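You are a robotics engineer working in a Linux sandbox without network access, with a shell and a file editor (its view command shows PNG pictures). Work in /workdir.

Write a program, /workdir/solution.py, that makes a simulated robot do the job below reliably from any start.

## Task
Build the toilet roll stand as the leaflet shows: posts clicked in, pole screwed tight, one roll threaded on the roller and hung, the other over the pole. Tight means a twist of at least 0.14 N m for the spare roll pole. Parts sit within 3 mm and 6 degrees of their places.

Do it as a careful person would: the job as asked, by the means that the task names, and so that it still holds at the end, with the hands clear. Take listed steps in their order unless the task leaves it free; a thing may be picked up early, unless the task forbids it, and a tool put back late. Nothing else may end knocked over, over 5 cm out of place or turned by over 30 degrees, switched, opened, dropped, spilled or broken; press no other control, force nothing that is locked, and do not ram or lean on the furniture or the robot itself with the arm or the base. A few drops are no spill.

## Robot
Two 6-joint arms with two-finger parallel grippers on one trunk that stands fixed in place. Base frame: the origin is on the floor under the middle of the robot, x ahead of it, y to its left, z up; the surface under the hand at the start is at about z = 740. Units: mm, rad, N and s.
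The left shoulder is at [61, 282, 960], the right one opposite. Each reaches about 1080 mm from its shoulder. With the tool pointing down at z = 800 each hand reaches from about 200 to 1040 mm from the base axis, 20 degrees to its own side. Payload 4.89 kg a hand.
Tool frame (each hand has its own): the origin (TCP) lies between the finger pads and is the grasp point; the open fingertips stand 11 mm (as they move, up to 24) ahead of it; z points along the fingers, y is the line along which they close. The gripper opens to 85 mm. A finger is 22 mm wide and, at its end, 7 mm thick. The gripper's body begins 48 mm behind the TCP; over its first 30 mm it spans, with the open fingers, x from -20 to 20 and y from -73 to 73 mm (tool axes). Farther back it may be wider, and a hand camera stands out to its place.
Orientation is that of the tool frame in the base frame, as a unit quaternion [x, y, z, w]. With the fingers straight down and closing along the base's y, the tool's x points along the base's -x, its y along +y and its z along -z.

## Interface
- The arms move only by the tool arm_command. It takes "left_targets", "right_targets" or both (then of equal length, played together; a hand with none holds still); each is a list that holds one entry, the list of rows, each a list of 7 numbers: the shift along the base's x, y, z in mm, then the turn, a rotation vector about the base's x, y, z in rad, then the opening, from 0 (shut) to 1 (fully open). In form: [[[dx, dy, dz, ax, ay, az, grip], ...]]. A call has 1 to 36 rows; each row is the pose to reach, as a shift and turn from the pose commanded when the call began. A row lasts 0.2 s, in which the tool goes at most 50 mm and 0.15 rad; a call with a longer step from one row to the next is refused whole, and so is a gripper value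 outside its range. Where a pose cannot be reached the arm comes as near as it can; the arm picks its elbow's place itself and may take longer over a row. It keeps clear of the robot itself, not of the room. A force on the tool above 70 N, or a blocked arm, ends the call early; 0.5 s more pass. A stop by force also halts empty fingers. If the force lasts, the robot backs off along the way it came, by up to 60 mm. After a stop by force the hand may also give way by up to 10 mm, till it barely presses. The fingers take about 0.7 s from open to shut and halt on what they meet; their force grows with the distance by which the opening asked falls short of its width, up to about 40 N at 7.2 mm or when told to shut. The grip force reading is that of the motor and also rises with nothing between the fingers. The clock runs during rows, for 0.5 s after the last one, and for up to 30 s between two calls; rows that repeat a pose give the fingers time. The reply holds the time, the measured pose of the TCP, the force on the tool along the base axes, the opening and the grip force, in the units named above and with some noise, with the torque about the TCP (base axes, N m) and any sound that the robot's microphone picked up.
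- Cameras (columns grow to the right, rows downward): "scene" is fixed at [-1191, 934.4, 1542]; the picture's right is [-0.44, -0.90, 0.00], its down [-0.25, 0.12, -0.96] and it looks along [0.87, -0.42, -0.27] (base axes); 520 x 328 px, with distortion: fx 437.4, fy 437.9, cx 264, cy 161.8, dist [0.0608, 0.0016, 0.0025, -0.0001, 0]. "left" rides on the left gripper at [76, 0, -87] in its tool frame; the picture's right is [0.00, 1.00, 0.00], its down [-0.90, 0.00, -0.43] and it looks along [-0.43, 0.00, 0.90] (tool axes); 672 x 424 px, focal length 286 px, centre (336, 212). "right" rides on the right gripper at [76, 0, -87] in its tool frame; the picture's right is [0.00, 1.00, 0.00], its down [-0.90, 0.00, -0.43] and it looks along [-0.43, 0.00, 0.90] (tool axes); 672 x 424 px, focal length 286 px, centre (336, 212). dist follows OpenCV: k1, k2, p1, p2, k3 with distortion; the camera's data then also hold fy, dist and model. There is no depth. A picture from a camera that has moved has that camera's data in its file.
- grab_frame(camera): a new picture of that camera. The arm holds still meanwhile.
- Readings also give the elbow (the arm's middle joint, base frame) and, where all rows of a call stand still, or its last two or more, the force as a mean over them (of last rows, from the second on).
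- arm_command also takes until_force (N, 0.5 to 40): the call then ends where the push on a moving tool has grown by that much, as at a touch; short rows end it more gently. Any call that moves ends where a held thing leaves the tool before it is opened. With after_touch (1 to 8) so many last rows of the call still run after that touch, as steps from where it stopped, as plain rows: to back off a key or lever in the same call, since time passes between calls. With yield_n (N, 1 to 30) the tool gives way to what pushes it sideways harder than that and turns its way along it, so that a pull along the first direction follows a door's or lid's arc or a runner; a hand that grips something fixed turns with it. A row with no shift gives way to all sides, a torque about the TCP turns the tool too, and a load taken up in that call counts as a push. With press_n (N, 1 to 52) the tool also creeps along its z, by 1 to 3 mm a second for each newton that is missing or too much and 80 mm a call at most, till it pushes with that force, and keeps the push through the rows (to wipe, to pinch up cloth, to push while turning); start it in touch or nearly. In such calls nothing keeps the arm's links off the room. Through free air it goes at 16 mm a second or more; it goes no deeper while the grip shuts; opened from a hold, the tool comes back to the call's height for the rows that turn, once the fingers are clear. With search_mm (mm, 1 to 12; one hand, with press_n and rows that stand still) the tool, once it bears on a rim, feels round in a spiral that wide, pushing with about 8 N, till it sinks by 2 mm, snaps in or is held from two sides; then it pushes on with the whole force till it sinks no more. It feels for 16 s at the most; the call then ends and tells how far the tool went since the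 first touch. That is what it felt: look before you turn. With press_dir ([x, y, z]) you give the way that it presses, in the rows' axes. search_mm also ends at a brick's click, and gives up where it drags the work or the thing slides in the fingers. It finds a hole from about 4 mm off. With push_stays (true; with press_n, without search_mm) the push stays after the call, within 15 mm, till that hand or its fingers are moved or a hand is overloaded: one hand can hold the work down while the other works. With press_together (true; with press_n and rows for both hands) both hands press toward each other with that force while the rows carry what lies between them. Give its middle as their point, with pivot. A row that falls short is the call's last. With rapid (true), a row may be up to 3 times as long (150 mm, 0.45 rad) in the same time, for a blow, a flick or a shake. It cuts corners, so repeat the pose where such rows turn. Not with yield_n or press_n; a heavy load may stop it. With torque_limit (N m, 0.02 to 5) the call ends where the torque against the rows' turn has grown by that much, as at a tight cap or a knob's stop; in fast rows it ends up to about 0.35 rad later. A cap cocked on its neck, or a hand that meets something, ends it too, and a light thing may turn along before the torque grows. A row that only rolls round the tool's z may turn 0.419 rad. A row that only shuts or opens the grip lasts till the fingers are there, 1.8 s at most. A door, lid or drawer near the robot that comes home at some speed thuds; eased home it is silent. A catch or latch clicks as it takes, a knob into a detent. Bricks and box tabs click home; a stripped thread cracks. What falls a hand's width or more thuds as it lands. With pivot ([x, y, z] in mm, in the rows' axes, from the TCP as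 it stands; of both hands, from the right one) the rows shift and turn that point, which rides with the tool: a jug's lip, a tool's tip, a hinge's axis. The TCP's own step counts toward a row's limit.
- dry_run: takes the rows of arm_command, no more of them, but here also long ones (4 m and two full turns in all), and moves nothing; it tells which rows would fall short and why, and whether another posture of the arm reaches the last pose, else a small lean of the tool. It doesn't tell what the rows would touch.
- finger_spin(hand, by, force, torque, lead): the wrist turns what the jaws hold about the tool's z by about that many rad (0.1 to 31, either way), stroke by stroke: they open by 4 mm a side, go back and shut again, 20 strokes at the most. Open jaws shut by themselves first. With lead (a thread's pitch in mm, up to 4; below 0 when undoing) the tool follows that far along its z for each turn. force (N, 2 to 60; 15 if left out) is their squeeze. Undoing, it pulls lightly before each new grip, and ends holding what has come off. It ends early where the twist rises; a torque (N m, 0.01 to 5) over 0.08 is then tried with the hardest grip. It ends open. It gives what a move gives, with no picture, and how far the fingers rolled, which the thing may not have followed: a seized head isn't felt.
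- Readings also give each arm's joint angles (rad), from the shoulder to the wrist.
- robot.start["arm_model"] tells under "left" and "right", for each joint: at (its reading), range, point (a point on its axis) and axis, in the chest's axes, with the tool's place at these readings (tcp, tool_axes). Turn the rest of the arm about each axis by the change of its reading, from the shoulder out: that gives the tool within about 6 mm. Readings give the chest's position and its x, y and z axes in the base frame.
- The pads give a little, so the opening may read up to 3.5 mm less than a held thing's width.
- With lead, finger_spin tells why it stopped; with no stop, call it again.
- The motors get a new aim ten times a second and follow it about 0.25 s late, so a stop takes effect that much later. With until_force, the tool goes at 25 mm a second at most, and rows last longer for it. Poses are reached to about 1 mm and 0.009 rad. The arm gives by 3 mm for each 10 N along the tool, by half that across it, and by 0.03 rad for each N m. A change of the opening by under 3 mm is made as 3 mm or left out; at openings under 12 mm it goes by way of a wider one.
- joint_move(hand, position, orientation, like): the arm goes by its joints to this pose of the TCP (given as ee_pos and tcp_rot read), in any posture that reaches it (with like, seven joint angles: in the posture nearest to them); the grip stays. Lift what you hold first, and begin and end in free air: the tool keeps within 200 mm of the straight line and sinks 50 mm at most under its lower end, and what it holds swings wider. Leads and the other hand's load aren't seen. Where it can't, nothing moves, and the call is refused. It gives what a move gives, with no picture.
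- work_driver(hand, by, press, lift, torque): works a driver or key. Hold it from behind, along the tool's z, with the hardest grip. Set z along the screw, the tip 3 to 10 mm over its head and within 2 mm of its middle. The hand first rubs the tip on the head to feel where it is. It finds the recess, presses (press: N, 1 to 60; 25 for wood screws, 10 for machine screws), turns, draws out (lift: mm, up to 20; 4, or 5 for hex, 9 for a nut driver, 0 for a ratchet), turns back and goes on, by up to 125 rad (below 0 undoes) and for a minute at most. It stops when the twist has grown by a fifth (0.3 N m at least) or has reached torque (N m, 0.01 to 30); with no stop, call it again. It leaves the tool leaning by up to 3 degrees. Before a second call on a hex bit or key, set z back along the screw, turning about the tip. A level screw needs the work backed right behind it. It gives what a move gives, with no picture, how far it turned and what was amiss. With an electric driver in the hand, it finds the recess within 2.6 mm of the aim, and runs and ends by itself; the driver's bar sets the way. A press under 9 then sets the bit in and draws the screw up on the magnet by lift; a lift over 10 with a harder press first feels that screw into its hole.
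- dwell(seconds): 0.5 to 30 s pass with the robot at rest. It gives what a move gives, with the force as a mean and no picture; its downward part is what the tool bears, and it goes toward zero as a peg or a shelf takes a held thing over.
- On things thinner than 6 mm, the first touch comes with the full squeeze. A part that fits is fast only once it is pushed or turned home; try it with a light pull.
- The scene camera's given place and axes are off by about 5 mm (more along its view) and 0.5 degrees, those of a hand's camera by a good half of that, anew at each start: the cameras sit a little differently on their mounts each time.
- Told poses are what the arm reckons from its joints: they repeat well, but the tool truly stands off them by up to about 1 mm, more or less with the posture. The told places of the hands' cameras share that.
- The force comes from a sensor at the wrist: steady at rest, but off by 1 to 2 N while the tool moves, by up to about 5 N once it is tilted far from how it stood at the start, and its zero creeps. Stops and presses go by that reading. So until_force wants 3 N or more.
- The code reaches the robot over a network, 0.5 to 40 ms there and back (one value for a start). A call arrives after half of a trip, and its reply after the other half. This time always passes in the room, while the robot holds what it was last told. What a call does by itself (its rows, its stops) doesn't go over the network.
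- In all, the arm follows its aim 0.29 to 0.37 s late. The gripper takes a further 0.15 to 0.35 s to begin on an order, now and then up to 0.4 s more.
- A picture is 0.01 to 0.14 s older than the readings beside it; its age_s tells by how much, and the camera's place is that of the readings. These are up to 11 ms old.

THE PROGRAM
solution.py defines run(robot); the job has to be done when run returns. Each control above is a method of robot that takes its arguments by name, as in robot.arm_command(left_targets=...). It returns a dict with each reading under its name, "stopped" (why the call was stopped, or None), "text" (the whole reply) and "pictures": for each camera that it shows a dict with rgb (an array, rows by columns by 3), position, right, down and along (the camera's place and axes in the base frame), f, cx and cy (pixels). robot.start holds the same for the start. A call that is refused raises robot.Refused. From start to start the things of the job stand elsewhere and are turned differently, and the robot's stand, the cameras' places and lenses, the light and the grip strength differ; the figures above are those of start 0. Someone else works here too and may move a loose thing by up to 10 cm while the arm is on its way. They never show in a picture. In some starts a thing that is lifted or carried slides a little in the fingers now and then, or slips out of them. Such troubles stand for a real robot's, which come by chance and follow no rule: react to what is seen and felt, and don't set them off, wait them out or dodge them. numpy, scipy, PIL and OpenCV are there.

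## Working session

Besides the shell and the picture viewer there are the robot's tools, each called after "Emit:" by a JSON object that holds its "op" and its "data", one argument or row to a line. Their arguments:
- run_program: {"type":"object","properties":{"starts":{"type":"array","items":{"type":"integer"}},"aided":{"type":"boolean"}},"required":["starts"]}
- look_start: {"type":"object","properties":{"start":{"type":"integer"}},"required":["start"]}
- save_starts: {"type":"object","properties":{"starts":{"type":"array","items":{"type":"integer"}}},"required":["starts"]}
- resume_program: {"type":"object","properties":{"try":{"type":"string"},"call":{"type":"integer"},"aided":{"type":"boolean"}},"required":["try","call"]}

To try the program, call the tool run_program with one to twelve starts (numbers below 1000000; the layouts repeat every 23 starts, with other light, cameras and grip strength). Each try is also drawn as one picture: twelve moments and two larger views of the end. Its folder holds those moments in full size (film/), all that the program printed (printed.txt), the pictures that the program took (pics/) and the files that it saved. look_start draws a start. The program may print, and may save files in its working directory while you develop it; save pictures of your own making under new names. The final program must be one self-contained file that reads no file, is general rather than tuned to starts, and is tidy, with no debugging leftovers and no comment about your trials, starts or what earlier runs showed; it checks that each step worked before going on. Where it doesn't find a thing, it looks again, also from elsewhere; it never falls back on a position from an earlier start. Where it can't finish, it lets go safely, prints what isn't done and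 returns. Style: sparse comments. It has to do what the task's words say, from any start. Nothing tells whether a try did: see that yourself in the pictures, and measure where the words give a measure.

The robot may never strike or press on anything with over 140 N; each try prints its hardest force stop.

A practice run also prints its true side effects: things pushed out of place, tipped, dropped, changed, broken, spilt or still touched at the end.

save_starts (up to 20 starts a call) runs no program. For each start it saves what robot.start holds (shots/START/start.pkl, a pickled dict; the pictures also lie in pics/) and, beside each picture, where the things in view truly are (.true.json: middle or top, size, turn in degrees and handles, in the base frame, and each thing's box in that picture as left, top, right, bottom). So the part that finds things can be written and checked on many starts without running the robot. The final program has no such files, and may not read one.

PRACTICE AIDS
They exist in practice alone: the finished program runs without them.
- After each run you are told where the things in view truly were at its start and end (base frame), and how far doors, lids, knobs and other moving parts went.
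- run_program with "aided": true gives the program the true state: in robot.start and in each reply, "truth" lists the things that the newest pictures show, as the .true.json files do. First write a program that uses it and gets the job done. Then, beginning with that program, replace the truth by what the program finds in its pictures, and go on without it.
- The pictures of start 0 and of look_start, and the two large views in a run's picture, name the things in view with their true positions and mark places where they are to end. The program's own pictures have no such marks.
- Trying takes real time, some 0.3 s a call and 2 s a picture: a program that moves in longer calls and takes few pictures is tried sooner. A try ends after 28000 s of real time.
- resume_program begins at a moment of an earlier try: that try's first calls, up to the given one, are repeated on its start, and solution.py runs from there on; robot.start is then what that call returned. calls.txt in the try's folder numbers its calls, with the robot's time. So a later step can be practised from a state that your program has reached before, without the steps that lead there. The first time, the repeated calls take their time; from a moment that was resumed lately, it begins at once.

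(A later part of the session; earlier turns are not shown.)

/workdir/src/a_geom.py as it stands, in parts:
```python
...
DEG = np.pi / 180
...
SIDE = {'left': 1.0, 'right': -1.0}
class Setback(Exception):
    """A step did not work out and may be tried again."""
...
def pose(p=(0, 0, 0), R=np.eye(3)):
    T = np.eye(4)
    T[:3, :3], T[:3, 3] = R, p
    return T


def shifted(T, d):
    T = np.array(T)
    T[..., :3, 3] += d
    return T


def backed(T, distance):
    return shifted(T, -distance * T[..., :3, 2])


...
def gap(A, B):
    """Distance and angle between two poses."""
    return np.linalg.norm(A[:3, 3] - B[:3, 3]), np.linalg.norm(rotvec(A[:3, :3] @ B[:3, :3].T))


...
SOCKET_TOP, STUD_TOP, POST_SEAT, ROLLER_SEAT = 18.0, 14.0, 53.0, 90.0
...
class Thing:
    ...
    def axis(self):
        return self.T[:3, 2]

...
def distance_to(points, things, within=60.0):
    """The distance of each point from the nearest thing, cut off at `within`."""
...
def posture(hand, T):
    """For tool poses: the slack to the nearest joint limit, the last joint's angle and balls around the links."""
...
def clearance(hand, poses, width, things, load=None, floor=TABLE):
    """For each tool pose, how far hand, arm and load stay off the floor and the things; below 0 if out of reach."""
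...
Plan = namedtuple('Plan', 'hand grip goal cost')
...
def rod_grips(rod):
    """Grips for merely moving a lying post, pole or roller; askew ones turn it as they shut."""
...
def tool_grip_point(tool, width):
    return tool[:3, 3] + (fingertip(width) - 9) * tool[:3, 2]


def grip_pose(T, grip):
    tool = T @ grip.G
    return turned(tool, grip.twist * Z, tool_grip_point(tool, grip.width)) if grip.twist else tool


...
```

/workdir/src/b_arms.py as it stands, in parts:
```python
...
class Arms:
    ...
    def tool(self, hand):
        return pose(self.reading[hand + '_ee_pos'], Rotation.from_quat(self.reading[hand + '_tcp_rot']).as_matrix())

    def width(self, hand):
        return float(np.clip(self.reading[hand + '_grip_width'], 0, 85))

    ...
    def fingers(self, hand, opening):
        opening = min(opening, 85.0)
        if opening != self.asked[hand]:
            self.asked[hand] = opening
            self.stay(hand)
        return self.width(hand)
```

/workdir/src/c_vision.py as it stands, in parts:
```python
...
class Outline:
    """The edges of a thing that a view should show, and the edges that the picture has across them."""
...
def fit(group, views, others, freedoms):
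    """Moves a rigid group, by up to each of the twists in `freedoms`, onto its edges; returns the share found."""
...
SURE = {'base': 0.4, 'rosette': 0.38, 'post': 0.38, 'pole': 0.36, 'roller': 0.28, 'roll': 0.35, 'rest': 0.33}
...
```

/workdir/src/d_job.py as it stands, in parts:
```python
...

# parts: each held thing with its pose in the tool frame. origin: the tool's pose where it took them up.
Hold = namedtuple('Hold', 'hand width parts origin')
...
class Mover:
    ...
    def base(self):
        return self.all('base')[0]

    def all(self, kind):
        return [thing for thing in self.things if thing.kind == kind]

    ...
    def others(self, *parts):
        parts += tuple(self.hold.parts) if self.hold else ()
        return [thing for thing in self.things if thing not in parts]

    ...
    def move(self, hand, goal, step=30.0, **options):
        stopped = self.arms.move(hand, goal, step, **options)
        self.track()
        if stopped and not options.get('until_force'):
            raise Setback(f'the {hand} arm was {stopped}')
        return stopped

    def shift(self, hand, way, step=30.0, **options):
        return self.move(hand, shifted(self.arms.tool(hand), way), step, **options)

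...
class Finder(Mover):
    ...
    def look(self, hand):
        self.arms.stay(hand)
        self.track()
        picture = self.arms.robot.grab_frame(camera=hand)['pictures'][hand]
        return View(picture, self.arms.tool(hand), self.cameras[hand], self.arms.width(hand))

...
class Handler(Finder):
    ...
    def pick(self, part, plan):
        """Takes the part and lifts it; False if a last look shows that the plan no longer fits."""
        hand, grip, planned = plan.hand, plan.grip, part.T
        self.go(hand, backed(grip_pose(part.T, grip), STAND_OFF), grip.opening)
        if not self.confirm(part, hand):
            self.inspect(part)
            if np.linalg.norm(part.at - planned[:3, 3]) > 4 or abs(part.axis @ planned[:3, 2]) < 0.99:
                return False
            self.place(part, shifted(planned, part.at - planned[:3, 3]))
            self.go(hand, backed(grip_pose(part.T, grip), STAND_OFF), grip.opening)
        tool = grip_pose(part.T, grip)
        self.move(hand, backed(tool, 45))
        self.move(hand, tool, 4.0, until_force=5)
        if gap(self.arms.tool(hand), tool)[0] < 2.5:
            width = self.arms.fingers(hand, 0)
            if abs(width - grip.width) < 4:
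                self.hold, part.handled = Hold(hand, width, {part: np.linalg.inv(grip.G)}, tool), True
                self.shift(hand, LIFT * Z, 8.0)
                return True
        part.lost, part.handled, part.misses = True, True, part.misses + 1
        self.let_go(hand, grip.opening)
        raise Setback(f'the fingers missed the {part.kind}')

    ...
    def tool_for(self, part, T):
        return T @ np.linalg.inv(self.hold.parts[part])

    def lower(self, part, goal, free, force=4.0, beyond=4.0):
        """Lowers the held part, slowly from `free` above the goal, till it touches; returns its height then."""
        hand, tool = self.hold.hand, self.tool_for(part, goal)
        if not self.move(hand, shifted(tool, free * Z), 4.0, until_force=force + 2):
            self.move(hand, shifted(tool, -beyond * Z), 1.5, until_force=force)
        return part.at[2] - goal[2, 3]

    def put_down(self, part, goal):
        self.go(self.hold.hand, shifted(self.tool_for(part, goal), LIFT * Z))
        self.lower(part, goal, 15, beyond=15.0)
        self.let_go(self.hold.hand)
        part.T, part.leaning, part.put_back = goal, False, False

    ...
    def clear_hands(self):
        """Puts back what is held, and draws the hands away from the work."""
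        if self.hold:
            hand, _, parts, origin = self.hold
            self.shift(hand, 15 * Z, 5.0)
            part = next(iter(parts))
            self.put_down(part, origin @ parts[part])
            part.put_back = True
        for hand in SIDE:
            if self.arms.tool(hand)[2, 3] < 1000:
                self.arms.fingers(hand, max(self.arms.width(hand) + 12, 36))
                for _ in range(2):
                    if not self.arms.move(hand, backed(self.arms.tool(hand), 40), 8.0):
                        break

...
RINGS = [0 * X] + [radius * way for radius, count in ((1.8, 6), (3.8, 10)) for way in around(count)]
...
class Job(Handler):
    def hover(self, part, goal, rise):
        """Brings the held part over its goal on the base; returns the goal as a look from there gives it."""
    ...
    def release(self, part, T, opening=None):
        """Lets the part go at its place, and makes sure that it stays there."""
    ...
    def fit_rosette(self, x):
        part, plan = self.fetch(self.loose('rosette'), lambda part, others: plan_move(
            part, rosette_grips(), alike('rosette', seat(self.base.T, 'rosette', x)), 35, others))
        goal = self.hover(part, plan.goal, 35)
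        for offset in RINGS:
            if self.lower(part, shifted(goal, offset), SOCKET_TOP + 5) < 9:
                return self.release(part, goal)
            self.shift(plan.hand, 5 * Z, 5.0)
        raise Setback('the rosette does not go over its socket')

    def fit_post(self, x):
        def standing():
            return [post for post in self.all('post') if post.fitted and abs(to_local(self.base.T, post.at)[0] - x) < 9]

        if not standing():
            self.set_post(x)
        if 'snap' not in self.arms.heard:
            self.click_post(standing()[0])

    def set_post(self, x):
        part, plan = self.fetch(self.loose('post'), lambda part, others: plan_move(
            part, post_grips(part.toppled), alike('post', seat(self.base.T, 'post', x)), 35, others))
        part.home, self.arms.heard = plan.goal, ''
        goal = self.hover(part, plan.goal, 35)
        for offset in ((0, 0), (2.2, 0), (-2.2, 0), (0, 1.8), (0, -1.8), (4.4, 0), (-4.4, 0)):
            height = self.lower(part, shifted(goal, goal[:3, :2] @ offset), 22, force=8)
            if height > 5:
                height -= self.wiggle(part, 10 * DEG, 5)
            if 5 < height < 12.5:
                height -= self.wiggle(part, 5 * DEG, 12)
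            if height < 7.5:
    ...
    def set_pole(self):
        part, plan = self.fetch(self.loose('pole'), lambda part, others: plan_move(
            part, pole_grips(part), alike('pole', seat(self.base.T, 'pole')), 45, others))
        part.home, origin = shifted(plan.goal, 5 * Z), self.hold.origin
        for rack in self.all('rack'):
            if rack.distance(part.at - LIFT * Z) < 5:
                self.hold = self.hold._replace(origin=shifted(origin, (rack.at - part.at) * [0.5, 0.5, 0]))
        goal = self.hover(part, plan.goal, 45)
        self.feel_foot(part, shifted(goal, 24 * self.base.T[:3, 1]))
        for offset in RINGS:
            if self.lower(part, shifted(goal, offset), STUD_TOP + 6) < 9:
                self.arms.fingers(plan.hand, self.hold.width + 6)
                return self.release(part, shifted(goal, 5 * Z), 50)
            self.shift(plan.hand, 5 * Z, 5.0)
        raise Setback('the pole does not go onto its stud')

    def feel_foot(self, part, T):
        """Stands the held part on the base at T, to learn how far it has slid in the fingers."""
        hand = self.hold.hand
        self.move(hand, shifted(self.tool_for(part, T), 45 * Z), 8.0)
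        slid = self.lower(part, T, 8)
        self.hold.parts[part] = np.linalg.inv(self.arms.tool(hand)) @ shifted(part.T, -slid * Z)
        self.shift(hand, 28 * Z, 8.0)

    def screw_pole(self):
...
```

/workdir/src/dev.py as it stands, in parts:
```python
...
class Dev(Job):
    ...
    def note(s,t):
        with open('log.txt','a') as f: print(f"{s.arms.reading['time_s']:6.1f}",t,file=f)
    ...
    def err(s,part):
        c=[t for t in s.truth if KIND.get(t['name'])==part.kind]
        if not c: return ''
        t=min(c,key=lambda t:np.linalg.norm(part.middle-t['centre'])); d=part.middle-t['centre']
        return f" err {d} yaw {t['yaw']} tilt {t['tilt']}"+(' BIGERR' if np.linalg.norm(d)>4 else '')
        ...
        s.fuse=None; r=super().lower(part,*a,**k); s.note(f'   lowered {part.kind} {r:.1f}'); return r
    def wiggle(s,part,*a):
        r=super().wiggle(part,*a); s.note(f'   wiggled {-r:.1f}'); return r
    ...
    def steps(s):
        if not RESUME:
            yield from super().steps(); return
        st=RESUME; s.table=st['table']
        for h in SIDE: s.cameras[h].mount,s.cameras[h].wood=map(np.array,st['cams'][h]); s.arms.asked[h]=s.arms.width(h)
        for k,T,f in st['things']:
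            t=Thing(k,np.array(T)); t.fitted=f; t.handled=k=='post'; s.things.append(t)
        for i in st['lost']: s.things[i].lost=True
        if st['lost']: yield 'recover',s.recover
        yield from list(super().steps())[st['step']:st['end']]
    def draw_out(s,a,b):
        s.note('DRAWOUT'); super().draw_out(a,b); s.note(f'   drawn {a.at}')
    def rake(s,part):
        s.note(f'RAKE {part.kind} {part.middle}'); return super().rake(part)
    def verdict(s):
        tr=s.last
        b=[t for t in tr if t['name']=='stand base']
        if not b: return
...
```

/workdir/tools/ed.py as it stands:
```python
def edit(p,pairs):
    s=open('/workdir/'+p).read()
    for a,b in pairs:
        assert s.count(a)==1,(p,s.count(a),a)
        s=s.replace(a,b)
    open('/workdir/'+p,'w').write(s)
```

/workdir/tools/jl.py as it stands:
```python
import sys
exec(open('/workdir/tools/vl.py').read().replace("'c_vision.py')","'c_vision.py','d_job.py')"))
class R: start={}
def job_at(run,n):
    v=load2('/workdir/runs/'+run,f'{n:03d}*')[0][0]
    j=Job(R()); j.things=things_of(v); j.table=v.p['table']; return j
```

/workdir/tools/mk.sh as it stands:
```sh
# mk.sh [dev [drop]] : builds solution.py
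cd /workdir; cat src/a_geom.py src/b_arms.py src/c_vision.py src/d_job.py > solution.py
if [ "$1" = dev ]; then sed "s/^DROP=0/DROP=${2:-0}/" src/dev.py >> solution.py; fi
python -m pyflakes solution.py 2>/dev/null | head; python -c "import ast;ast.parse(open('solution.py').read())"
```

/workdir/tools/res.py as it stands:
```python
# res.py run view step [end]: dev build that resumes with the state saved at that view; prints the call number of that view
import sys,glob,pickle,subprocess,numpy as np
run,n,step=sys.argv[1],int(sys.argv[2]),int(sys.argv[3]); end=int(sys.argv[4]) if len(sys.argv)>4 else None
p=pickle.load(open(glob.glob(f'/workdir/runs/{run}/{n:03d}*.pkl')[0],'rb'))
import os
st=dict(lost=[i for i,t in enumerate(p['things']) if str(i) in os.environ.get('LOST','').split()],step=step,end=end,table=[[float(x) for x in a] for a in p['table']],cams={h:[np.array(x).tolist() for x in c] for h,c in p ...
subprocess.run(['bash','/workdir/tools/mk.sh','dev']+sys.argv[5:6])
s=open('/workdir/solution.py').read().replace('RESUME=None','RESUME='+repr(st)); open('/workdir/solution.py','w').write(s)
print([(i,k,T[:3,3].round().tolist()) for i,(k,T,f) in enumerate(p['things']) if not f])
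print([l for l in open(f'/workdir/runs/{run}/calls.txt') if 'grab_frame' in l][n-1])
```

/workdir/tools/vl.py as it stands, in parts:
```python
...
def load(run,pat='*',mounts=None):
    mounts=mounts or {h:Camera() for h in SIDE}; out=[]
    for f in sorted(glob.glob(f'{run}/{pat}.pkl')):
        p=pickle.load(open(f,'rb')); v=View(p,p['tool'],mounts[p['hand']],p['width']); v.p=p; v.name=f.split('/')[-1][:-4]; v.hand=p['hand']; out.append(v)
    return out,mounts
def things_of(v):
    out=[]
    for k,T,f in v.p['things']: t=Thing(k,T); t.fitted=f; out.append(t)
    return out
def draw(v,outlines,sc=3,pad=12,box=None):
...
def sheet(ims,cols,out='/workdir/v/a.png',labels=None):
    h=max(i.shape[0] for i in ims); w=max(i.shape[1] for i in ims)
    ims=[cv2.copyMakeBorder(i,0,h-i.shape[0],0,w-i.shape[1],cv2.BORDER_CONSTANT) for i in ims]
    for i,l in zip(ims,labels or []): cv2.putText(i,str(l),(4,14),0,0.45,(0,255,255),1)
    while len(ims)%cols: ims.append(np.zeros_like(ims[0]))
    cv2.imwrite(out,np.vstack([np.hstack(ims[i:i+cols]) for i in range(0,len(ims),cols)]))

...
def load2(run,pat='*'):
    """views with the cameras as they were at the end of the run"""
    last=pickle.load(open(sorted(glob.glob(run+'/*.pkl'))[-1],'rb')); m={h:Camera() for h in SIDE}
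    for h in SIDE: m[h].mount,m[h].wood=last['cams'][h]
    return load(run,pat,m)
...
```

```bash
cd /workdir; grep -n -A200 '== fit_hung' runs/038_start104/log.txt | cut -c1-200 | head -120; cat tools/t15.py
```

```text
83: 684.0 == fit_hung
84- 690.1 inspect #70 roll [ 760.2 -330.2  791. ] ax 1.00 lean False moved 0.7 err [ 0.2 -0.2  0. ] yaw -114.0 tilt 0
85- 690.1 PICK roll [ 760.2 -330.2  791. ] right tilt 36/54 tw 0 -> [ 764.6 -490.4  794.5]
86- 698.0    refit #71 roll x1 0.75 by [-0.4  0.1  0. ] err [-0.2 -0.   0. ] yaw -114.0 tilt 0
87- 698.0    refit #71 roll x3 0.74 by [-0.2  0.   0. ] err [ 0.  -0.1  0. ] yaw -114.0 tilt 0
88- 705.9    width 36.4 for 37.5
89- 716.2    lowered roll 3.5
90- 727.3 inspect #73 roll [ 762.  -495.4  794.5] ax 0.00 lean False moved 5.7 err [ 0.  -1.4  0.5] yaw -132.0 tilt 90
91- 727.3 PICK roll [ 762.  -495.4  794.5] right tilt 54/54 tw 0 -> [ 794.6 -520.4  794.5]
92- 732.9    refit #74 roll x1 0.43 by [ 1.8 -1.7  0. ] err [ 1.8 -3.2  0.5] yaw -132.0 tilt 90
93- 732.9    refit #74 roll x3 0.53 by [ 0. -0.  0.] err [ 0.1 -1.5  0.5] yaw -132.0 tilt 90
94- 740.8    width 36.4 for 37.5
95- 748.4    lowered roll -0.5
96- 760.4 inspect #76 roll [ 794.3 -522.   794.5] ax 0.00 lean False moved 1.7 err [ 0.3 -1.   0.5] yaw -90.0 tilt 90
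97- 766.8 inspect #78 roller [ 615.  -329.2  751.5] ax 0.00 lean False moved 0.7 err [-0.  -1.2  0.5] yaw 123.0 tilt 0
98- 766.8 PICK roller [ 615.  -329.2  751.5] right tilt 12/12 tw 0 -> [ 727.5 -123.2  870. ]
99- 772.4    refit #79 roller x1 0.53 by [ 1.  -2.2  0. ] err [ 1.  -3.4  0.5] yaw 123.0 tilt 0
100- 772.4    refit #79 roller x3 0.45 by [-0.  0.  0.] err [-0.  -1.2  0.5] yaw 123.0 tilt 0
101- 780.3    width 22.8 for 23.0
102- 783.1 DROP roller at [ 651.  -522.8  796.5]
103- 785.9 SETBACK the roller slipped out of the fingers
104- 795.4 inspect #81 roller [ 643.2 -526.   751.5] ax 0.00 lean False moved 8.5 err [ 0.2 -1.  -0.5] yaw -179.0 tilt 17
105- 803.6 inspect #83 roll [ 794.5 -522.2  794.5] ax 0.00 lean False moved 0.2 err [ 0.5 -1.2  0.5] yaw -90.0 tilt 90
106- 812.5 inspect #85 roller [ 643.5 -526.   751.5] ax 0.00 lean False moved 0.3 err [ 0.5 -1.  -0.5] yaw -179.0 tilt 17
107- 812.5 PICK roller [ 643.5 -526.   751.5] right tilt 12/12 tw 0 -> [ 727.5 -123.2  870. ]
108- 817.6    refit #86 roller x1 0.45 by [ 2.3 -0.   0. ] err [ 2.9 -1.  -0.5] yaw -179.0 tilt 17
109- 817.6    refit #86 roller x3 0.46 by [-0.1  0.   0. ] err [ 0.5 -1.  -0.5] yaw -179.0 tilt 17
110- 824.7    width 22.8 for 23.0
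111- 835.7    refit #87 roll x1 0.65 by [3.3 0.4 0. ] err [ 3.  -0.6  0.6] yaw -90.0 tilt 90
112- 842.8    refit #88 base x1 0.68 by [-0.1 -0.   0. ] err [ 0.6 -0.8  1. ] yaw -9.0 tilt 0
113- 851.0    lowered roller 1.0
114- 863.8    refit #90 roll x2 0.19 by [ 8.  -8.3  0. ] err [ 12.4  10.3 -18. ] yaw -76.0 tilt 73 BIGERR NOTSEEN
115- 863.8 SETBACK the roll does not hang in the forks
116- 871.8    refit #92 roll x2 0.23 by [ 16.1 -11.1   0. ] err [ 12.7   8.8 -18. ] yaw -76.0 tilt 73 BIGERR NOTSEEN
117-1064.4 SETBACK a roll is nowhere to be seen
118-1266.6 SETBACK a roll is nowhere to be seen
119-1449.1 SETBACK a roll is nowhere to be seen
120-1513.0 inspect #194 roll [ 730.3 -143.8  860.8] ax -0.29 lean True moved 69.5 err [-0.7 -0.8  1.8] yaw -76.0 tilt 73
121-1513.0 DRAWOUT
122-1532.3    drawn [ 708.9 -147.5  751.5]
123-1598.8 inspect #206 roller [1095.8  242.5  751.5] ax 0.00 lean False moved 549.4 err [379.8 539.5 -36.5] yaw 153.0 tilt 54 BIGERR
124-1658.0 inspect #218 roll [ 701.1 -288.6  801.2] ax 0.10 lean True moved 159.2 err [ 1.1 -0.6  1.2] yaw 65.0 tilt 83
125-1658.0 PICK roll [ 701.1 -288.6  801.2] right tilt 48/54 tw 0 -> [ 764.6 -490.4  794.5]
126-1668.4    refit #219 roll x1 0.55 by [ 1.5 -1.3  0. ] err [ 2.6 -1.9  1.2] yaw 65.0 tilt 83
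127-1668.4    refit #219 roll x3 0.55 by [ 0.1 -0.1  0. ] err [ 1.2 -0.6  1.2] yaw 65.0 tilt 83
128-1675.9    width 36.0 for 37.5
129-1682.5    lowered roll 6.5
130-1693.8 inspect #221 roll [ 756.7 -496.3  794.5] ax 0.00 lean False moved 10.0 err [ 0.7 -1.3  0.5] yaw 47.0 tilt 90
131-1693.8 PICK roll [ 756.7 -496.3  794.5] right tilt 54/54 tw 0 -> [ 794.6 -520.4  794.5]
132-1699.6    refit #222 roll x1 0.47 by [ 0.8 -1.4  0. ] err [ 1.5 -2.7  0.5] yaw 47.0 tilt 90
133-1699.6    refit #222 roll x3 0.50 by [-0.2  0.2  0. ] err [ 0.5 -1.2  0.5] yaw 47.0 tilt 90
134-1706.7    width 36.0 for 37.5
135-1713.8    lowered roll 0.3
136-1725.9 inspect #224 roll [ 794.5 -520.9  794.5] ax 0.00 lean False moved 0.5 err [ 0.5 -0.9  0.5] yaw 89.0 tilt 90
137-1737.4 inspect #226 roller [1097.2  245.1  751.5] ax 0.00 lean False moved 2.9 err [269.2 765.1 -33.5] yaw 179.0 tilt 11 BIGERR
138-1737.4 RAKE roller [1097.2  245.1  751.5]
139-1737.4 SETBACK there is no way to take the roller
140-1755.0 inspect #228 roll [ 794.5 -521.1  794.5] ax 0.00 lean False moved 0.2 err [ 0.5 -1.1  0.5] yaw 89.0 tilt 90
141-1765.0 inspect #230 roller [1097.3  245.1  751.5] ax 0.00 lean False moved 0.2 err [269.3 765.1 -33.5] yaw 179.0 tilt 11 BIGERR
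142-1765.0 RAKE roller [1097.3  245.1  751.5]
143-1765.0 SETBACK there is no way to take the roller
144-1782.4 inspect #232 roll [ 794.6 -521.   794.5] ax 0.00 lean False moved 0.2 err [ 0.6 -1.   0.5] yaw 89.0 tilt 90
145-1794.0 inspect #234 roller [1097.5  245.2  751.5] ax 0.00 lean False moved 0.2 err [269.5 765.2 -33.5] yaw 179.0 tilt 11 BIGERR
146-1794.0 RAKE roller [1097.5  245.2  751.5]
147-1794.0 SETBACK there is no way to take the roller
148-1811.8 inspect #236 roll [ 794.6 -521.   794.5] ax 0.00 lean False moved 0.0 err [ 0.6 -1.   0.5] yaw 89.0 tilt 90
149-1821.9 inspect #238 roller [1097.3  245.7  751.5] ax 0.00 lean False moved 0.5 err [269.3 765.7 -33.5] yaw 179.0 tilt 11 BIGERR
150-1821.9 RAKE roller [1097.3  245.7  751.5]
151-1821.9 SETBACK there is no way to take the roller
152-1839.4 inspect #240 roll [ 794.6 -520.9  794.5] ax 0.00 lean False moved 0.1 err [ 0.6 -0.9  0.5] yaw 89.0 tilt 90
153-1851.1 inspect #242 roller [1097.5  245.1  751.5] ax 0.00 lean False moved 0.7 err [269.5 765.1 -33.5] yaw 179.0 tilt 11 BIGERR
154-1851.1 RAKE roller [1097.5  245.1  751.5]
155-1851.1 SETBACK there is no way to take the roller
156-1851.1 == clear_hands
157-1857.9 == <lambda>
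158-1861.7 == <lambda>
159-1862.5 END ros 2.6 ros 1.2 post 0.6/-0 post 0.3/4 pole 0.9 rlr ? hung ? spare ?
# overlay of believed things on views: run n n ...
exec(open('/workdir/tools/vl.py').read())
ims=[];lab=[]
for a in sys.argv[1:]:
    if not a.isdigit(): run='/workdir/runs/'+a; continue
    v=load2(run,f'{int(a):03d}*')[0][0]; th=[t for t in things_of(v) if t.kind!='leaflet']
    os_=[Outline(t,v,[x for x in th if x is not t]) for t in th]
    ims.append(draw(v,os_,1,box=(0,0,672,424))); lab.append(v.name+' '+v.hand)
sheet(ims,2,labels=lab)
```

```bash
cd /workdir; cat tools/vl.py; ls runs | sed 's/_start.*//' | sort | uniq -c | tr '\n' ' '; ls runs/03[128]*/*held_pole.pkl | head -40
```

```text
import sys, glob, pickle, time, numpy as np, cv2
np.set_printoptions(precision=2,suppress=True,linewidth=170)
FILES=('a_geom.py','b_arms.py','c_vision.py')
exec(compile(''.join(open('/workdir/src/'+f).read() for f in FILES),'sol','exec'))
KIND={'stand base':'base','post rosette':'rosette','cradle post':'post','spare roll pole':'pole','stand roller':'roller','fresh toilet roll':'roll'}
RUNS=sorted(glob.glob('/workdir/runs/01[45]_start*'))
def load(run,pat='*',mounts=None):
    mounts=mounts or {h:Camera() for h in SIDE}; out=[]
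    for f in sorted(glob.glob(f'{run}/{pat}.pkl')):
        p=pickle.load(open(f,'rb')); v=View(p,p['tool'],mounts[p['hand']],p['width']); v.p=p; v.name=f.split('/')[-1][:-4]; v.hand=p['hand']; out.append(v)
    return out,mounts
def things_of(v):
    out=[]
    for k,T,f in v.p['things']: t=Thing(k,T); t.fitted=f; out.append(t)
    return out
def draw(v,outlines,sc=3,pad=12,box=None):
    px=np.vstack([o.pixels for o in outlines])
    if box is None:
        lo=np.maximum(px.min(0)-pad,0).astype(int); hi=np.minimum(px.max(0)+pad,[672,424]).astype(int)
    else: lo,hi=np.array(box[:2]),np.array(box[2:])
    im=v.p['rgb'][lo[1]:hi[1],lo[0]:hi[0],::-1]
    im=np.clip(im*(110/np.mean(im)),0,255).astype(np.uint8)
    im=cv2.resize(im,None,fx=sc,fy=sc,interpolation=cv2.INTER_CUBIC)
    for q in (px-lo+0.5)*sc-0.5: cv2.circle(im,tuple(np.int32(q*16)),14,(255,255,0),-1,cv2.LINE_AA,4)
    return im[::-1,::-1].copy()
def sheet(ims,cols,out='/workdir/v/a.png',labels=None):
    h=max(i.shape[0] for i in ims); w=max(i.shape[1] for i in ims)
    ims=[cv2.copyMakeBorder(i,0,h-i.shape[0],0,w-i.shape[1],cv2.BORDER_CONSTANT) for i in ims]
    for i,l in zip(ims,labels or []): cv2.putText(i,str(l),(4,14),0,0.45,(0,255,255),1)
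    while len(ims)%cols: ims.append(np.zeros_like(ims[0]))
    cv2.imwrite(out,np.vstack([np.hstack(ims[i:i+cols]) for i in range(0,len(ims),cols)]))

def cams(run):
    d=pickle.load(open(run+'/cams.pk','rb')); m={h:Camera() for h in SIDE}
    for h in SIDE: m[h].mount,m[h].wood=d[h]
    return m
def save_cams(run,m): pickle.dump({h:(m[h].mount,m[h].wood) for h in SIDE},open(run+'/cams.pk','wb'))

def load2(run,pat='*'):
    """views with the cameras as they were at the end of the run"""
    last=pickle.load(open(sorted(glob.glob(run+'/*.pkl'))[-1],'rb')); m={h:Camera() for h in SIDE}
    for h in SIDE: m[h].mount,m[h].wood=last['cams'][h]
    return load(run,pat,m)
def true_things(views):
    out={}
    for v in views:
        for t in v.p['truth']:
            if t['name'] in KIND:
                k=KIND[t['name']]; c=np.array(t['centre'],float)
                if k in('base','roll','rosette','pole'):
                    out[k,tuple(c)]=Thing(k,resting(k,c[:2],t['yaw']*DEG,False,TABLE+20*(k=='pole')))
    return list(out.values())
def mount_str(c): return f'{c.mount[:3,3]} {rotvec(c.mount[:3,:3])/DEG}'
      4 014      12 015       6 016       6 017       8 018       1 019       1 020       8 021       1 022       8 023       1 024       6 025       1 026       1 027       1 028       8 029       1 030       8 031       8 032       1 033       1 034       1 035       1 036       1 037       8 038 runs/031_start88/044_held_pole.pkl
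runs/031_start88/045_held_pole.pkl
runs/031_start88/046_held_pole.pkl
runs/031_start88/047_held_pole.pkl
runs/031_start89/046_held_pole.pkl
runs/031_start89/047_held_pole.pkl
runs/031_start89/048_held_pole.pkl
runs/031_start89/049_held_pole.pkl
runs/031_start90/059_held_pole.pkl
runs/031_start90/060_held_pole.pkl
runs/031_start90/061_held_pole.pkl
runs/031_start90/062_held_pole.pkl
runs/031_start91/050_held_pole.pkl
runs/031_start91/051_held_pole.pkl
runs/031_start91/052_held_pole.pkl
runs/031_start91/053_held_pole.pkl
runs/031_start92/048_held_pole.pkl
runs/031_start92/049_held_pole.pkl
runs/031_start92/050_held_pole.pkl
runs/031_start92/051_held_pole.pkl
runs/031_start93/041_held_pole.pkl
runs/031_start93/042_held_pole.pkl
runs/031_start93/043_held_pole.pkl
runs/031_start93/044_held_pole.pkl
runs/031_start94/253_held_pole.pkl
runs/031_start94/254_held_pole.pkl
runs/031_start94/255_held_pole.pkl
runs/031_start94/256_held_pole.pkl
runs/031_start95/038_held_pole.pkl
runs/031_start95/039_held_pole.pkl
runs/031_start95/040_held_pole.pkl
runs/031_start95/041_held_pole.pkl
runs/032_start100/064_held_pole.pkl
runs/032_start100/065_held_pole.pkl
runs/032_start100/066_held_pole.pkl
runs/032_start100/067_held_pole.pkl
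runs/032_start103/054_held_pole.pkl
runs/032_start103/055_held_pole.pkl
runs/032_start103/056_held_pole.pkl
runs/032_start103/057_held_pole.pkl
```

```bash
cd /workdir; cat > tools/t30.py <<'E'
# in-hand fit of the pole on hover views
exec(open('/workdir/tools/vl.py').read())
ims=[];lab=[]
for run in sorted(glob.glob('/workdir/runs/0[23][1238]_start*')):
    log=open(run+'/log.txt').read().split('\n') if glob.glob(run+'/log.txt') else []
    for f in sorted(glob.glob(run+'/*held_pole.pkl')):
        p=pickle.load(open(f,'rb'))
        if not p.get('held'): continue
        n=int(f.split('/')[-1][:3])
        v=load2(run,f'{n:03d}*')[0][0]; th=things_of(v); pole=th[p['held'][0]]; oth=[t for t in th if t is not pole]
        tr=[t for t in p['truth'] if t['name']=='spare roll pole']
        if not tr: continue
        tr=tr[0]; tool=v.tool
        tilt=np.degrees(np.arccos(-tool[2,2]))
        twin=Thing('pole',pole.T)
        grip=tool_grip_point(tool,24); y=tool[:3,1]
        def about(rv): return np.r_[np.cross(rv,twin.middle-grip),rv]
        side=np.cross(y,pole.axis)
        fr=[about(0.16*y),about(0.04*side),np.r_[3*side,0,0,0]]
        if tilt>10: fr.append(np.r_[25*pole.axis,0,0,0])
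        s0=fit([Thing('pole',pole.T)],[v],oth,np.eye(6)[:1]*0.01)
        s=fit([twin],[v],oth,np.array(fr))
        i=next((k for k,l in enumerate(log) if f'refit #{n} base' in l),None)
        low=[l.split()[-1] for l in log[i:i+9] if 'lowered pole' in l] if i else ''
        R=np.c_[side,y,pole.axis]
        print(run[-12:],n,f'tool {tilt:.0f} s {s0:.2f}->{s:.2f} true',(tr['centre']-pole.middle)@R,tr['tilt'],'fit',(twin.middle-pole.middle)@R,f'{np.degrees(np.arccos(twin.axis[2])):.1f} foot',(twin.at-pole.at)@R,' '.join(low))
        if len(low)>2 or len(ims)<1: ims.append(draw(v,[Outline(twin,v,oth)],2,box=(236,60,436,400))); lab.append(run[-7:])
sheet(ims,4,labels=lab)
E
OMP_NUM_THREADS=1 python tools/t30.py 2>&1 | cut -c1-210
```

```text
/021_start61 63 tool 32 s 0.48->0.59 true [-0.82 -0.48  0.95] 0 fit [-0.46  0.05  0.67] 0.8 foot [-1.45  0.22  0.67] -1.2 5.1
/021_start62 44 tool 32 s 0.43->0.54 true [0.3  0.8  0.95] 0 fit [-0.53 -0.08  2.35] 0.6 foot [-0.93 -0.4   2.35] -1.1 13.3 13.3 12.9 5.2
/021_start63 41 tool 0 s 0.39->0.50 true [-0.37 -0.93  0.86] 1 fit [-0.44 -0.54 -0.  ] 0.9 foot [-1.25 -1.29  0.01] -0.7 5.2
/021_start64 44 tool 45 s 0.48->0.52 true [ 0.33 -0.09 -0.65] 0 fit [-0.21  0.03 -0.12] 0.2 foot [-0.6   0.15 -0.12] 1.2 5.1
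/021_start66 41 tool 32 s 0.38->0.52 true [-1.1  -0.1   0.75] 1 fit [-0.82  0.2   1.14] 1.3 foot [-2.22  0.96  1.15] -0.5 4.9
/021_start67 67 tool 0 s 0.46->0.60 true [1.17 0.19 0.36] 0 fit [-0.6   0.44  0.  ] 0.6 foot [-1.4   1.05  0.01] 0.0 5.1
/021_start68 44 tool 0 s 0.26->0.58 true [-0.49 -0.43  0.15] 1 fit [-1.32 -0.74  0.  ] 1.2 foot [-2.05 -1.77  0.01] -0.1 14.2 14.2 5.1
/023_start68 44 tool 0 s 0.48->0.60 true [ 0.61 -0.08  0.86] 1 fit [-0.7  -0.23 -0.  ] 1.1 foot [-2.18 -0.56  0.01] -1.0 5.0
/023_start69 41 tool 0 s 0.36->0.60 true [-1.56 -0.71  0.75] 1 fit [-1.83  0.09 -0.  ] 0.9 foot [-2.8   0.23  0.01] -0.4 13.8 13.9 13.7 4.9
/023_start71 41 tool 32 s 0.41->0.55 true [ 0.14  0.06 -0.45] 0 fit [-0.19  0.05  1.21] 0.3 foot [-0.    0.23  1.21] -0.2 5.2
/023_start72 38 tool 0 s 0.58->0.59 true [-0.2  -0.06  1.06] 1 fit [-0.33  0.09  0.  ] 0.3 foot [-0.52  0.22  0.  ] -0.8 5.2
/023_start73 44 tool 32 s 0.36->0.55 true [0.1  0.64 1.54] 1 fit [-0.25  0.18  1.7 ] 0.3 foot [-0.63  0.87  1.7 ] -1.2 5.1
/023_start74 41 tool 0 s 0.54->0.59 true [-0.79  0.51  0.66] 0 fit [-0.47  0.16 -0.  ] 0.4 foot [-1.14  0.38  0.  ] -0.8 5.2
/023_start75 47 tool 45 s 0.36->0.51 true [-0.44 -0.22  0.77] 0 fit [-0.27 -0.11  1.34] 0.6 foot [-0.98 -0.53  1.34] -1.0 5.3
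/031_start88 44 tool 32 s 0.35->0.49 true [-2.5   0.07 -0.15] 0 fit [-0.6   0.09  0.25] 0.9 foot [-1.73  0.41  0.26] -0.1 12.6 13.9 13.9 13.8 5.1
/031_start89 46 tool 32 s 0.43->0.58 true [ 0.19 -0.1   0.78] 0 fit [-0.68  0.06  0.97] 0.9 foot [-1.48  0.28  0.98] -0.5 5.1
/031_start90 59 tool 0 s 0.49->0.55 true [ 0.26 -0.02  0.26] 0 fit [-0.22 -0.18  0.  ] 0.6 foot [-0.98 -0.43  0.  ] 0.0 5.2
/031_start91 50 tool 0 s 0.56->0.61 true [-0.61  0.39  0.16] 0 fit [-0.22  0.18  0.  ] 0.3 foot [-0.78  0.44  0.  ] -0.2 5.3
/031_start92 48 tool 0 s 0.46->0.60 true [-1.65 -0.48  0.66] 0 fit [-1.37  0.28  0.  ] 0.2 foot [-1.45  0.68  0.  ] -0.8 5.3
/031_start93 41 tool 32 s 0.45->0.53 true [-0.44  0.54  0.46] 0 fit [-0.58 -0.07  1.25] 0.8 foot [-1.46 -0.33  1.25] -0.4 4.9
/031_start94 253 tool 32 s 0.37->0.56 true [-0.08 -0.38  0.25] 0 fit [-0.43  0.09  1.66] 0.4 foot [-0.28  0.45  1.66] -0.1 5.1
/031_start95 38 tool 0 s 0.40->0.60 true [-1.51 -0.01  0.16] 0 fit [-1.11 -0.5  -0.  ] 0.5 foot [-1.45 -1.2   0.  ] -0.5 5.1
032_start100 64 tool 32 s 0.25->0.57 true [ 0.16 -0.39  0.85] 0 fit [-0.26 -0.26  1.62] 0.4 foot [-0.28 -1.24  1.62] -0.6 5.6
032_start103 54 tool 32 s 0.42->0.54 true [1.31 0.02 1.37] 1 fit [-0.06  0.03  2.01] 0.3 foot [0.25 0.15 2.02] -0.6 12.4 13.9 5.1
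/032_start96 65 tool 32 s 0.38->0.57 true [ -0.62   0.24 -12.99] 0 fit [ -0.38   0.03 -12.89] 0.1 foot [ -0.99   0.16 -12.88] 13.2
/032_start96 85 tool 45 s 0.41->0.58 true [ 0.81 -0.06 -0.75] 1 fit [-0.04 -0.06  0.86] 0.4 foot [ 0.37 -0.32  0.86] 0.3 14.1 14.0 14.0 5.2
/032_start97 48 tool 0 s 0.55->0.63 true [ 0.07 -0.15  1.16] 0 fit [-0.29 -0.29  0.  ] 0.6 foot [-0.89 -0.69  0.  ] -1.0 5.1
/032_start98 49 tool 45 s 0.34->0.50 true [-0.5  -0.27  1.15] 1 fit [-0.41 -0.11  2.02] 1.0 foot [-1.34 -0.52  2.03] -0.8 5.1
/032_start99 59 tool 32 s 0.50->0.61 true [-0.44  0.75  1.13] 0 fit [-0.44 -0.06  1.4 ] 0.2 foot [-0.59 -0.28  1.4 ] -0.8 5.2
038_start104 65 tool 45 s 0.39->0.50 true [-0.11  0.08 -0.2 ] 1 fit [-0.51 -0.06 -0.03] 1.0 foot [-1.78 -0.26 -0.02] 0.7 5.1
038_start105 64 tool 0 s 0.51->0.58 true [-0.89  0.23  0.66] 0 fit [-0.29  0.18 -0.  ] 0.6 foot [-0.96  0.44  0.  ] -0.6 5.3
038_start106 51 tool 45 s 0.25->0.42 true [ -2.58  -0.81 -24.22] 8 fit [-2.47 -0.3  -9.76] 6.2 foot [-10.32  -1.4   -9.35] 24.9 14.3 14.4 14.0 -0.1
038_start107 44 tool 32 s 0.46->0.60 true [-1.42 -0.    0.07] 0 fit [-0.69  0.    0.47] 1.2 foot [-2.03  0.02  0.48] -0.2 5.2
038_start109 46 tool 0 s 0.42->0.63 true [-0.58 -0.78  0.96] 1 fit [-0.7  -0.59 -0.  ] 1.0 foot [-1.66 -1.41  0.01] -0.7 5.0
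038_start110 62 tool 45 s 0.30->0.46 true [-1.73  1.51  0.25] 0 fit [-0.48 -0.1   1.19] 1.0 foot [-1.63 -0.48  1.2 ] -0.6 12.0 5.0
038_start111 46 tool 32 s 0.40->0.57 true [-0.8  -0.18  0.74] 0 fit [-0.73 -0.24  1.23] 1.2 foot [-2.29 -1.15  1.25] -0.9 12.6 14.1 14.0 14.1 14.1 5.4
```

```bash
cd /workdir; cat > tools/t31.py <<'E'
exec(open('/workdir/tools/jl.py').read())
j=job_at('038_start106',64)
for t in j.things: print(t.kind,t.middle,round(t.yaw/DEG),t.fitted)
print(j.table)
p=j.all('pole')[0]; oth=j.others(p)
print(distance_to(p.surface,oth).min(), p.at, p.axis)
for g in rod_grips(p):
    T=grip_pose(p.T,g)
    for h in SIDE:
        s=posture(h,np.array([T,backed(T,75),shifted(T,35*Z)]))[0].min()
        if s>0.03: print(h,round(g.twist/DEG),round(np.degrees(np.arccos(-T[2,2]))),g.opening,round(s,2),clearance(h,shifted(np.array([T,backed(T,20)]),2.5*Z),g.opening,oth,floor=0), clearance(h,np.array([T,backed(T,20)]),g.opening,[p]))
E
OMP_NUM_THREADS=1 python tools/t31.py 2>&1 | cut -c1-170 | head -70; python tools/t15.py 038_start106 63 64
```

```text
roll [1127.78 -449.89  791.  ] 0 False
roll [ 874.33 -378.65  791.  ] 0 False
leaflet [1088.81  -43.32  745.  ] -6 False
base [ 896.72 -113.46  760.  ] -90 False
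pole [1032.33 -157.53  752.39] -64 False
rack [981.87 219.82 740.  ] 90 False
rosette [897.43  24.54 768.  ] -75 True
rosette [ 896.73 -111.46  768.  ] -60 True
post [ 896.73 -111.46  813.  ] -90 True
post [897.43  24.54 813.  ] -90 True
roller [ 770.64 -216.6   751.5 ] 73 False
rest [ 754.97 -381.34  740.  ] 90 False
((np.float64(665.0), np.float64(1420.0)), (np.float64(-750.0), np.float64(545.0)))
0.1692154489809119 [998.16 -88.54 751.  ] [ 0.44 -0.9   0.02]
right 42 40 75.4 0.29 [-16.23 -19.83] [8.73 9.56]
right 42 40 65.4 0.29 [-16.23 -19.83] [5.67 6.13]
right 42 40 75.4 0.29 [-12.17 -17.39] [8.73 9.56]
right 42 40 65.4 0.29 [-12.17 -17.39] [5.67 6.13]
right 30 52 67.0 0.1 [-16.03 -16.63] [ 1.6  10.02]
right 30 52 57.0 0.1 [-16.03 -16.63] [1.6  6.32]
right 30 52 67.0 0.1 [-16.03 -16.63] [ 8.21 10.02]
right 30 52 57.0 0.1 [-16.03 -16.63] [6.43 6.32]
right 42 52 75.4 0.36 [-36.   -42.81] [1.6  6.06]
right 42 52 65.4 0.36 [-36.   -42.81] [1.6  3.19]
right 42 52 75.4 0.28 [-36.   -42.81] [6.11 6.06]
right 42 52 65.4 0.28 [-36.   -42.81] [3.26 3.19]
```

View /workdir/v/a.png

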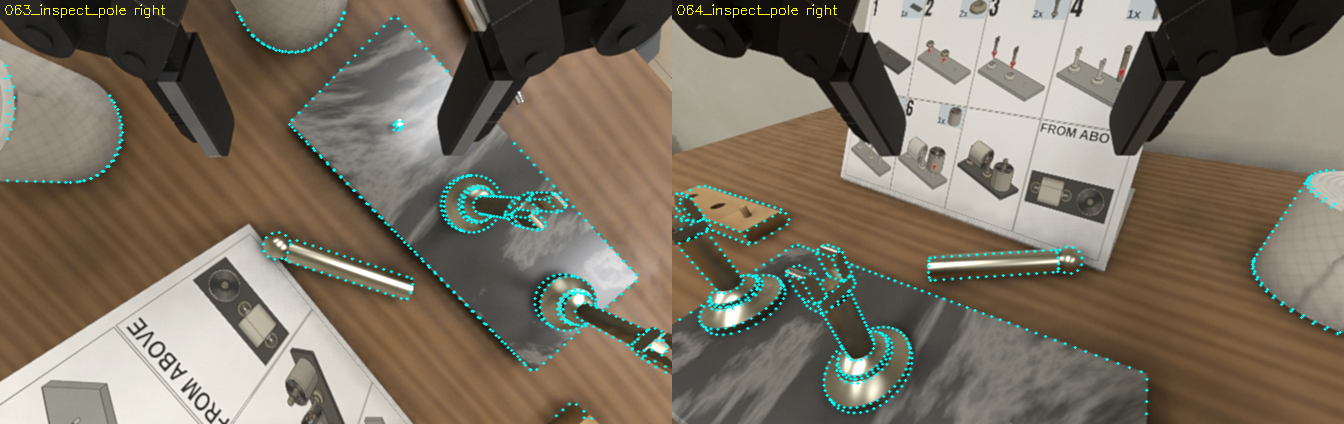

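```bash
cd /workdir; python - <<'E'
import sys; sys.path.insert(0,'tools')
from ed import edit
edit('src/d_job.py',[
("origin: the tool's pose where it took them up.","origin: the pose that the first of them was taken from."),
("""                self.hold, part.handled = Hold(hand, width, {part: np.linalg.inv(grip.G)}, tool), True
""","""                held = np.linalg.inv(grip.G)
                self.hold, part.handled = Hold(hand, width, {part: held}, tool @ held), True
"""),
("""            self.put_down(part, origin @ parts[part])
""","""            self.put_down(part, origin)
"""),
("""        self.feel_foot(part, shifted(goal, 24 * self.base.T[:3, 1]))
        for offset in RINGS:
            if self.lower(part, shifted(goal, offset), STUD_TOP + 6) < 9:
                self.arms.fingers(plan.hand, self.hold.width + 6)
                return self.release(part, shifted(goal, 5 * Z), 50)
            self.shift(plan.hand, 5 * Z, 5.0)
        raise Setback('the pole does not go onto its stud')

    def feel_foot(self, part, T):
        \"\"\"Stands the held part on the base at T, to learn how far it has slid in the fingers.\"\"\"
        hand = self.hold.hand
        self.move(hand, shifted(self.tool_for(part, T), 45 * Z), 8.0)
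        slid = self.lower(part, T, 8)
        self.hold.parts[part] = np.linalg.inv(self.arms.tool(hand)) @ shifted(part.T, -slid * Z)
        self.shift(hand, 28 * Z, 8.0)
""","""        for offset in RINGS:
            if not offset.any() or not 2.5 < height < STUD_TOP + 3:
                self.feel_pole(part, shifted(goal, 24 * self.base.T[:3, 1]))
            height = self.lower(part, shifted(goal, offset), STUD_TOP + 6)
            if 2.5 < height < 9:
                self.arms.fingers(plan.hand, self.hold.width + 6)
                return self.release(part, shifted(goal, 5 * Z), 50)
            self.shift(plan.hand, max(STUD_TOP + 5 - height, 5) * Z, 5.0)
        raise Setback('the pole does not go onto its stud')

    def feel_pole(self, pole, T):
        \"\"\"Learns how the pole has slid in the fingers: by standing it on the base at T, and by a look at its lean.\"\"\"
        hand = self.hold.hand
        for _ in range(3):
            self.move(hand, shifted(self.tool_for(pole, T), 45 * Z), 8.0)
            slid = self.lower(pole, T, 8)
            self.hold.parts[pole] = np.linalg.inv(self.arms.tool(hand)) @ shifted(pole.T, -slid * Z)
            self.shift(hand, 28 * Z, 8.0)
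            tool, twin = self.arms.tool(hand), Thing('pole', pole.T)
            arm = pole.middle - tool_grip_point(tool, self.hold.width)
            swing, slide = np.r_[np.cross(tool[:3, 1], arm), tool[:3, 1]], np.r_[np.cross(tool[:3, 1], Z), 0 * Z]
            support = fit([twin], [self.look(hand)], self.others(), np.array([0.2 * swing, 4 * slide]))
            if support < SURE['pole'] or np.linalg.norm(twin.at - pole.at) < 3.5:
                return
            self.hold.parts[pole] = np.linalg.inv(tool) @ twin.T
"""),
])
E
grep -n "fit_pole" -A3 runs/038_start106/log.txt | head -3; grep -n "" runs/038_start106/calls.txt | awk -F'[ :]' '1' | grep -E " 5(0[0-9]|2[0-9]|3[0-9])\.[0-9]" | head -30
```

```text
60: 478.2 == fit_pole
61- 503.1 inspect #49 pole [979.7 160.3 836.5] ax 1.00 lean False moved 1.2 err [-0.3  0.3 -0.5] yaw -90.0 tilt 0
62- 503.1 PICK pole [979.7 160.3 759.5] left tilt 45/45 tw 0 -> [ 896.3 -212.9  760. ]
257:257 500.2 s arm_command
258:258 502.2 s arm_command
259:259 503.1 s arm_command
260:260 503.1 s grab_frame
267:267 520.9 s arm_command
268:268 522.4 s arm_command
269:269 524.1 s arm_command
270:270 526.6 s arm_command
271:271 528.9 s arm_command
272:272 529.8 s arm_command
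273:273 529.9 s grab_frame
274:274 531.4 s arm_command
275:275 533.6 s arm_command
276:276 535.1 s arm_command
277:277 537.2 s arm_command
278:278 539.3 s arm_command
```

```bash
cd /workdir; python - <<'E'
import sys; sys.path.insert(0,'tools')
from ed import edit
edit('src/d_job.py',[
("""        goal = self.hover(part, plan.goal, 45)
        for offset in RINGS:
            if not offset.any() or not 2.5""","""        goal, height = self.hover(part, plan.goal, 45), 0
        for offset in RINGS:
            if not 2.5""")])
edit('src/dev.py',[
("""        if st['lost']: yield 'recover',s.recover
""","""        if st['lost']: yield 'recover',s.recover
        if st['held']:
            h=st['hand']; part=s.things[st['held'][0]]; tool=s.arms.tool(h); s.arms.asked[h]=0
            s.hold=Hold(h,s.arms.width(h),{part:np.linalg.inv(tool)@part.T},pose([979.7,160.3,760],part.T[:3,:3]))
            def fetch(parts,planner):
                del s.fetch
                return part,Plan(h,None,shifted(part.T,-45*Z),0)
            s.fetch=fetch
"""),
("""    def wiggle(s,part,*a):""","""    def feel_pole(s,part,T):
        a=s.hold.parts[part]; super().feel_pole(part,T); b=s.hold.parts[part]
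        s.note(f'   felt {b[:3,3]-a[:3,3]} {gap(a,b)[1]/DEG:.1f} deg'+s.err(part))
    def wiggle(s,part,*a):""")])
edit('tools/res.py',[("st=dict(lost","st=dict(held=p.get('held') if os.environ.get('HELD') else [],hand=p['hand'],lost")])
E
HELD=1 python tools/res.py 038_start106 51 6 7
```

```text
[(0, 'roll', [1128.0, -450.0, 791.0]), (1, 'roll', [874.0, -379.0, 791.0]), (2, 'leaflet', [1089.0, -43.0, 745.0]), (3, 'base', [897.0, -113.0, 760.0]), (4, 'pole', [897.0, -212.0, 805.0]), (5, 'rack', [982.0, 220.0, 740.0]), (10, 'roller', [771.0, -217.0, 752.0]), (11, 'rest', [755.0, -381.0, 740.0])]
273 529.9 s grab_frame
```

Emit:
{"op": "resume_program", "data": {
  "try": "038_start106",
  "call": 273,
  "aided": true
}}

```text
start 106: the program ran to its end; ended at 738 s after 59 calls; force stops 0; side effects: none; picture: runs/039_start106/film.png
truly, at the start (base frame, mm): stand base middle [897.0, -114.0, 759.0], turned -90.0 degrees; post rosette middle [892.0, 404.0, 748.0], turned -89.0 degrees; post rosette middle [861.0, 273.0, 748.0], turned -119.0 degrees; stand roller middle [771.0, -217.0, 751.0], turned -107.0 degrees; fresh toilet roll middle [874.0, -378.0, 791.0], turned -79.0 degrees; fresh toilet roll middle [1128.0, -450.0, 791.0], turned 152.0 degrees; cradle post middle [761.0, 317.0, 751.0], turned -45.0 degrees; cradle post middle [819.0, 125.0, 751.0], turned 150.0 degrees; spare roll pole middle [980.0, 160.0, 837.0], turned -90.0 degrees
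truly, at the end (base frame, mm): stand base middle [897.0, -116.0, 759.0], turned -90.0 degrees; post rosette middle [897.0, -113.0, 768.0], turned -149.0 degrees; post rosette middle [898.0, 22.0, 768.0], turned 166.0 degrees; stand roller middle [771.0, -217.0, 751.0], turned -107.0 degrees; fresh toilet roll middle [874.0, -378.0, 791.0], turned -79.0 degrees; fresh toilet roll middle [1128.0, -450.0, 791.0], turned 152.0 degrees; cradle post middle [897.0, -114.0, 813.0], turned 90.0 degrees; cradle post middle [897.0, 22.0, 813.0], turned -91.0 degrees; spare roll pole middle [897.0, -216.0, 837.0], turned -115.0 degrees
The stand is built.
 ros 1.0 ros 1.0 post 0.0/-1 post 0.0/-0 pole 0.0 rlr ? hung ? spare ?
```

```bash
cd /workdir; cut -c1-200 runs/039_start106/log.txt; sed -n 440,460p runs/038_start104/calls.txt; python tools/t15.py 038_start104 87 88 89 90
```

```text
 529.9 == fit_pole
 531.7    refit #1 base x1 0.60 by [-0.7 -1.5  0. ] err [-0.9 -0.5  1. ] yaw -90.0 tilt 0
 535.5    lowered pole 24.8
 537.9    felt [17.5 -0.1 17.5] 0.0 deg err [ 2.3 -1.4 -1.1] yaw -116.0 tilt 9
 544.2    lowered pole -0.2
 552.7    lowered pole -0.2
 561.8    lowered pole -0.8
 564.2    felt [ 10.7  -0.  -12.7] 7.5 deg err [-1.6  2.1 -0. ] yaw -117.0 tilt 3
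 568.7    lowered pole 13.6
 572.9    lowered pole 13.6
 577.0    lowered pole 13.7
 581.2    lowered pole 13.3
 586.5    lowered pole 4.4
 591.7    refit #5 pole x1 0.54 by [-1.  -1.7  0. ] err [-0.9  1.2  0.2] yaw -128.0 tilt 0
 733.4    refit #7 base x2 0.72 by [ 1.3 -1.9  0. ] err [0.7 0.4 1. ] yaw -90.0 tilt 0
 733.4    pole foot 0.4
 733.4 == <lambda>
 735.0 == <lambda>
 738.2 END ros 1.0 ros 1.0 post 0.0/-1 post 0.0/-0 pole 0.0 rlr ? hung ? spare ?
440 825.5 s arm_command
441 832.9 s arm_command
442 834.9 s arm_command
443 835.7 s arm_command
444 835.7 s grab_frame
445 841.0 s arm_command
446 842.0 s arm_command
447 842.8 s arm_command
448 842.8 s grab_frame
449 847.7 s arm_command
450 848.9 s arm_command
451 851.0 s arm_command
452 852.8 s arm_command
453 855.0 s arm_command
454 857.3 s arm_command
455 859.1 s arm_command
456 859.9 s arm_command
457 859.9 s grab_frame
458 863.0 s arm_command
459 863.8 s arm_command
460 863.8 s grab_frame
```

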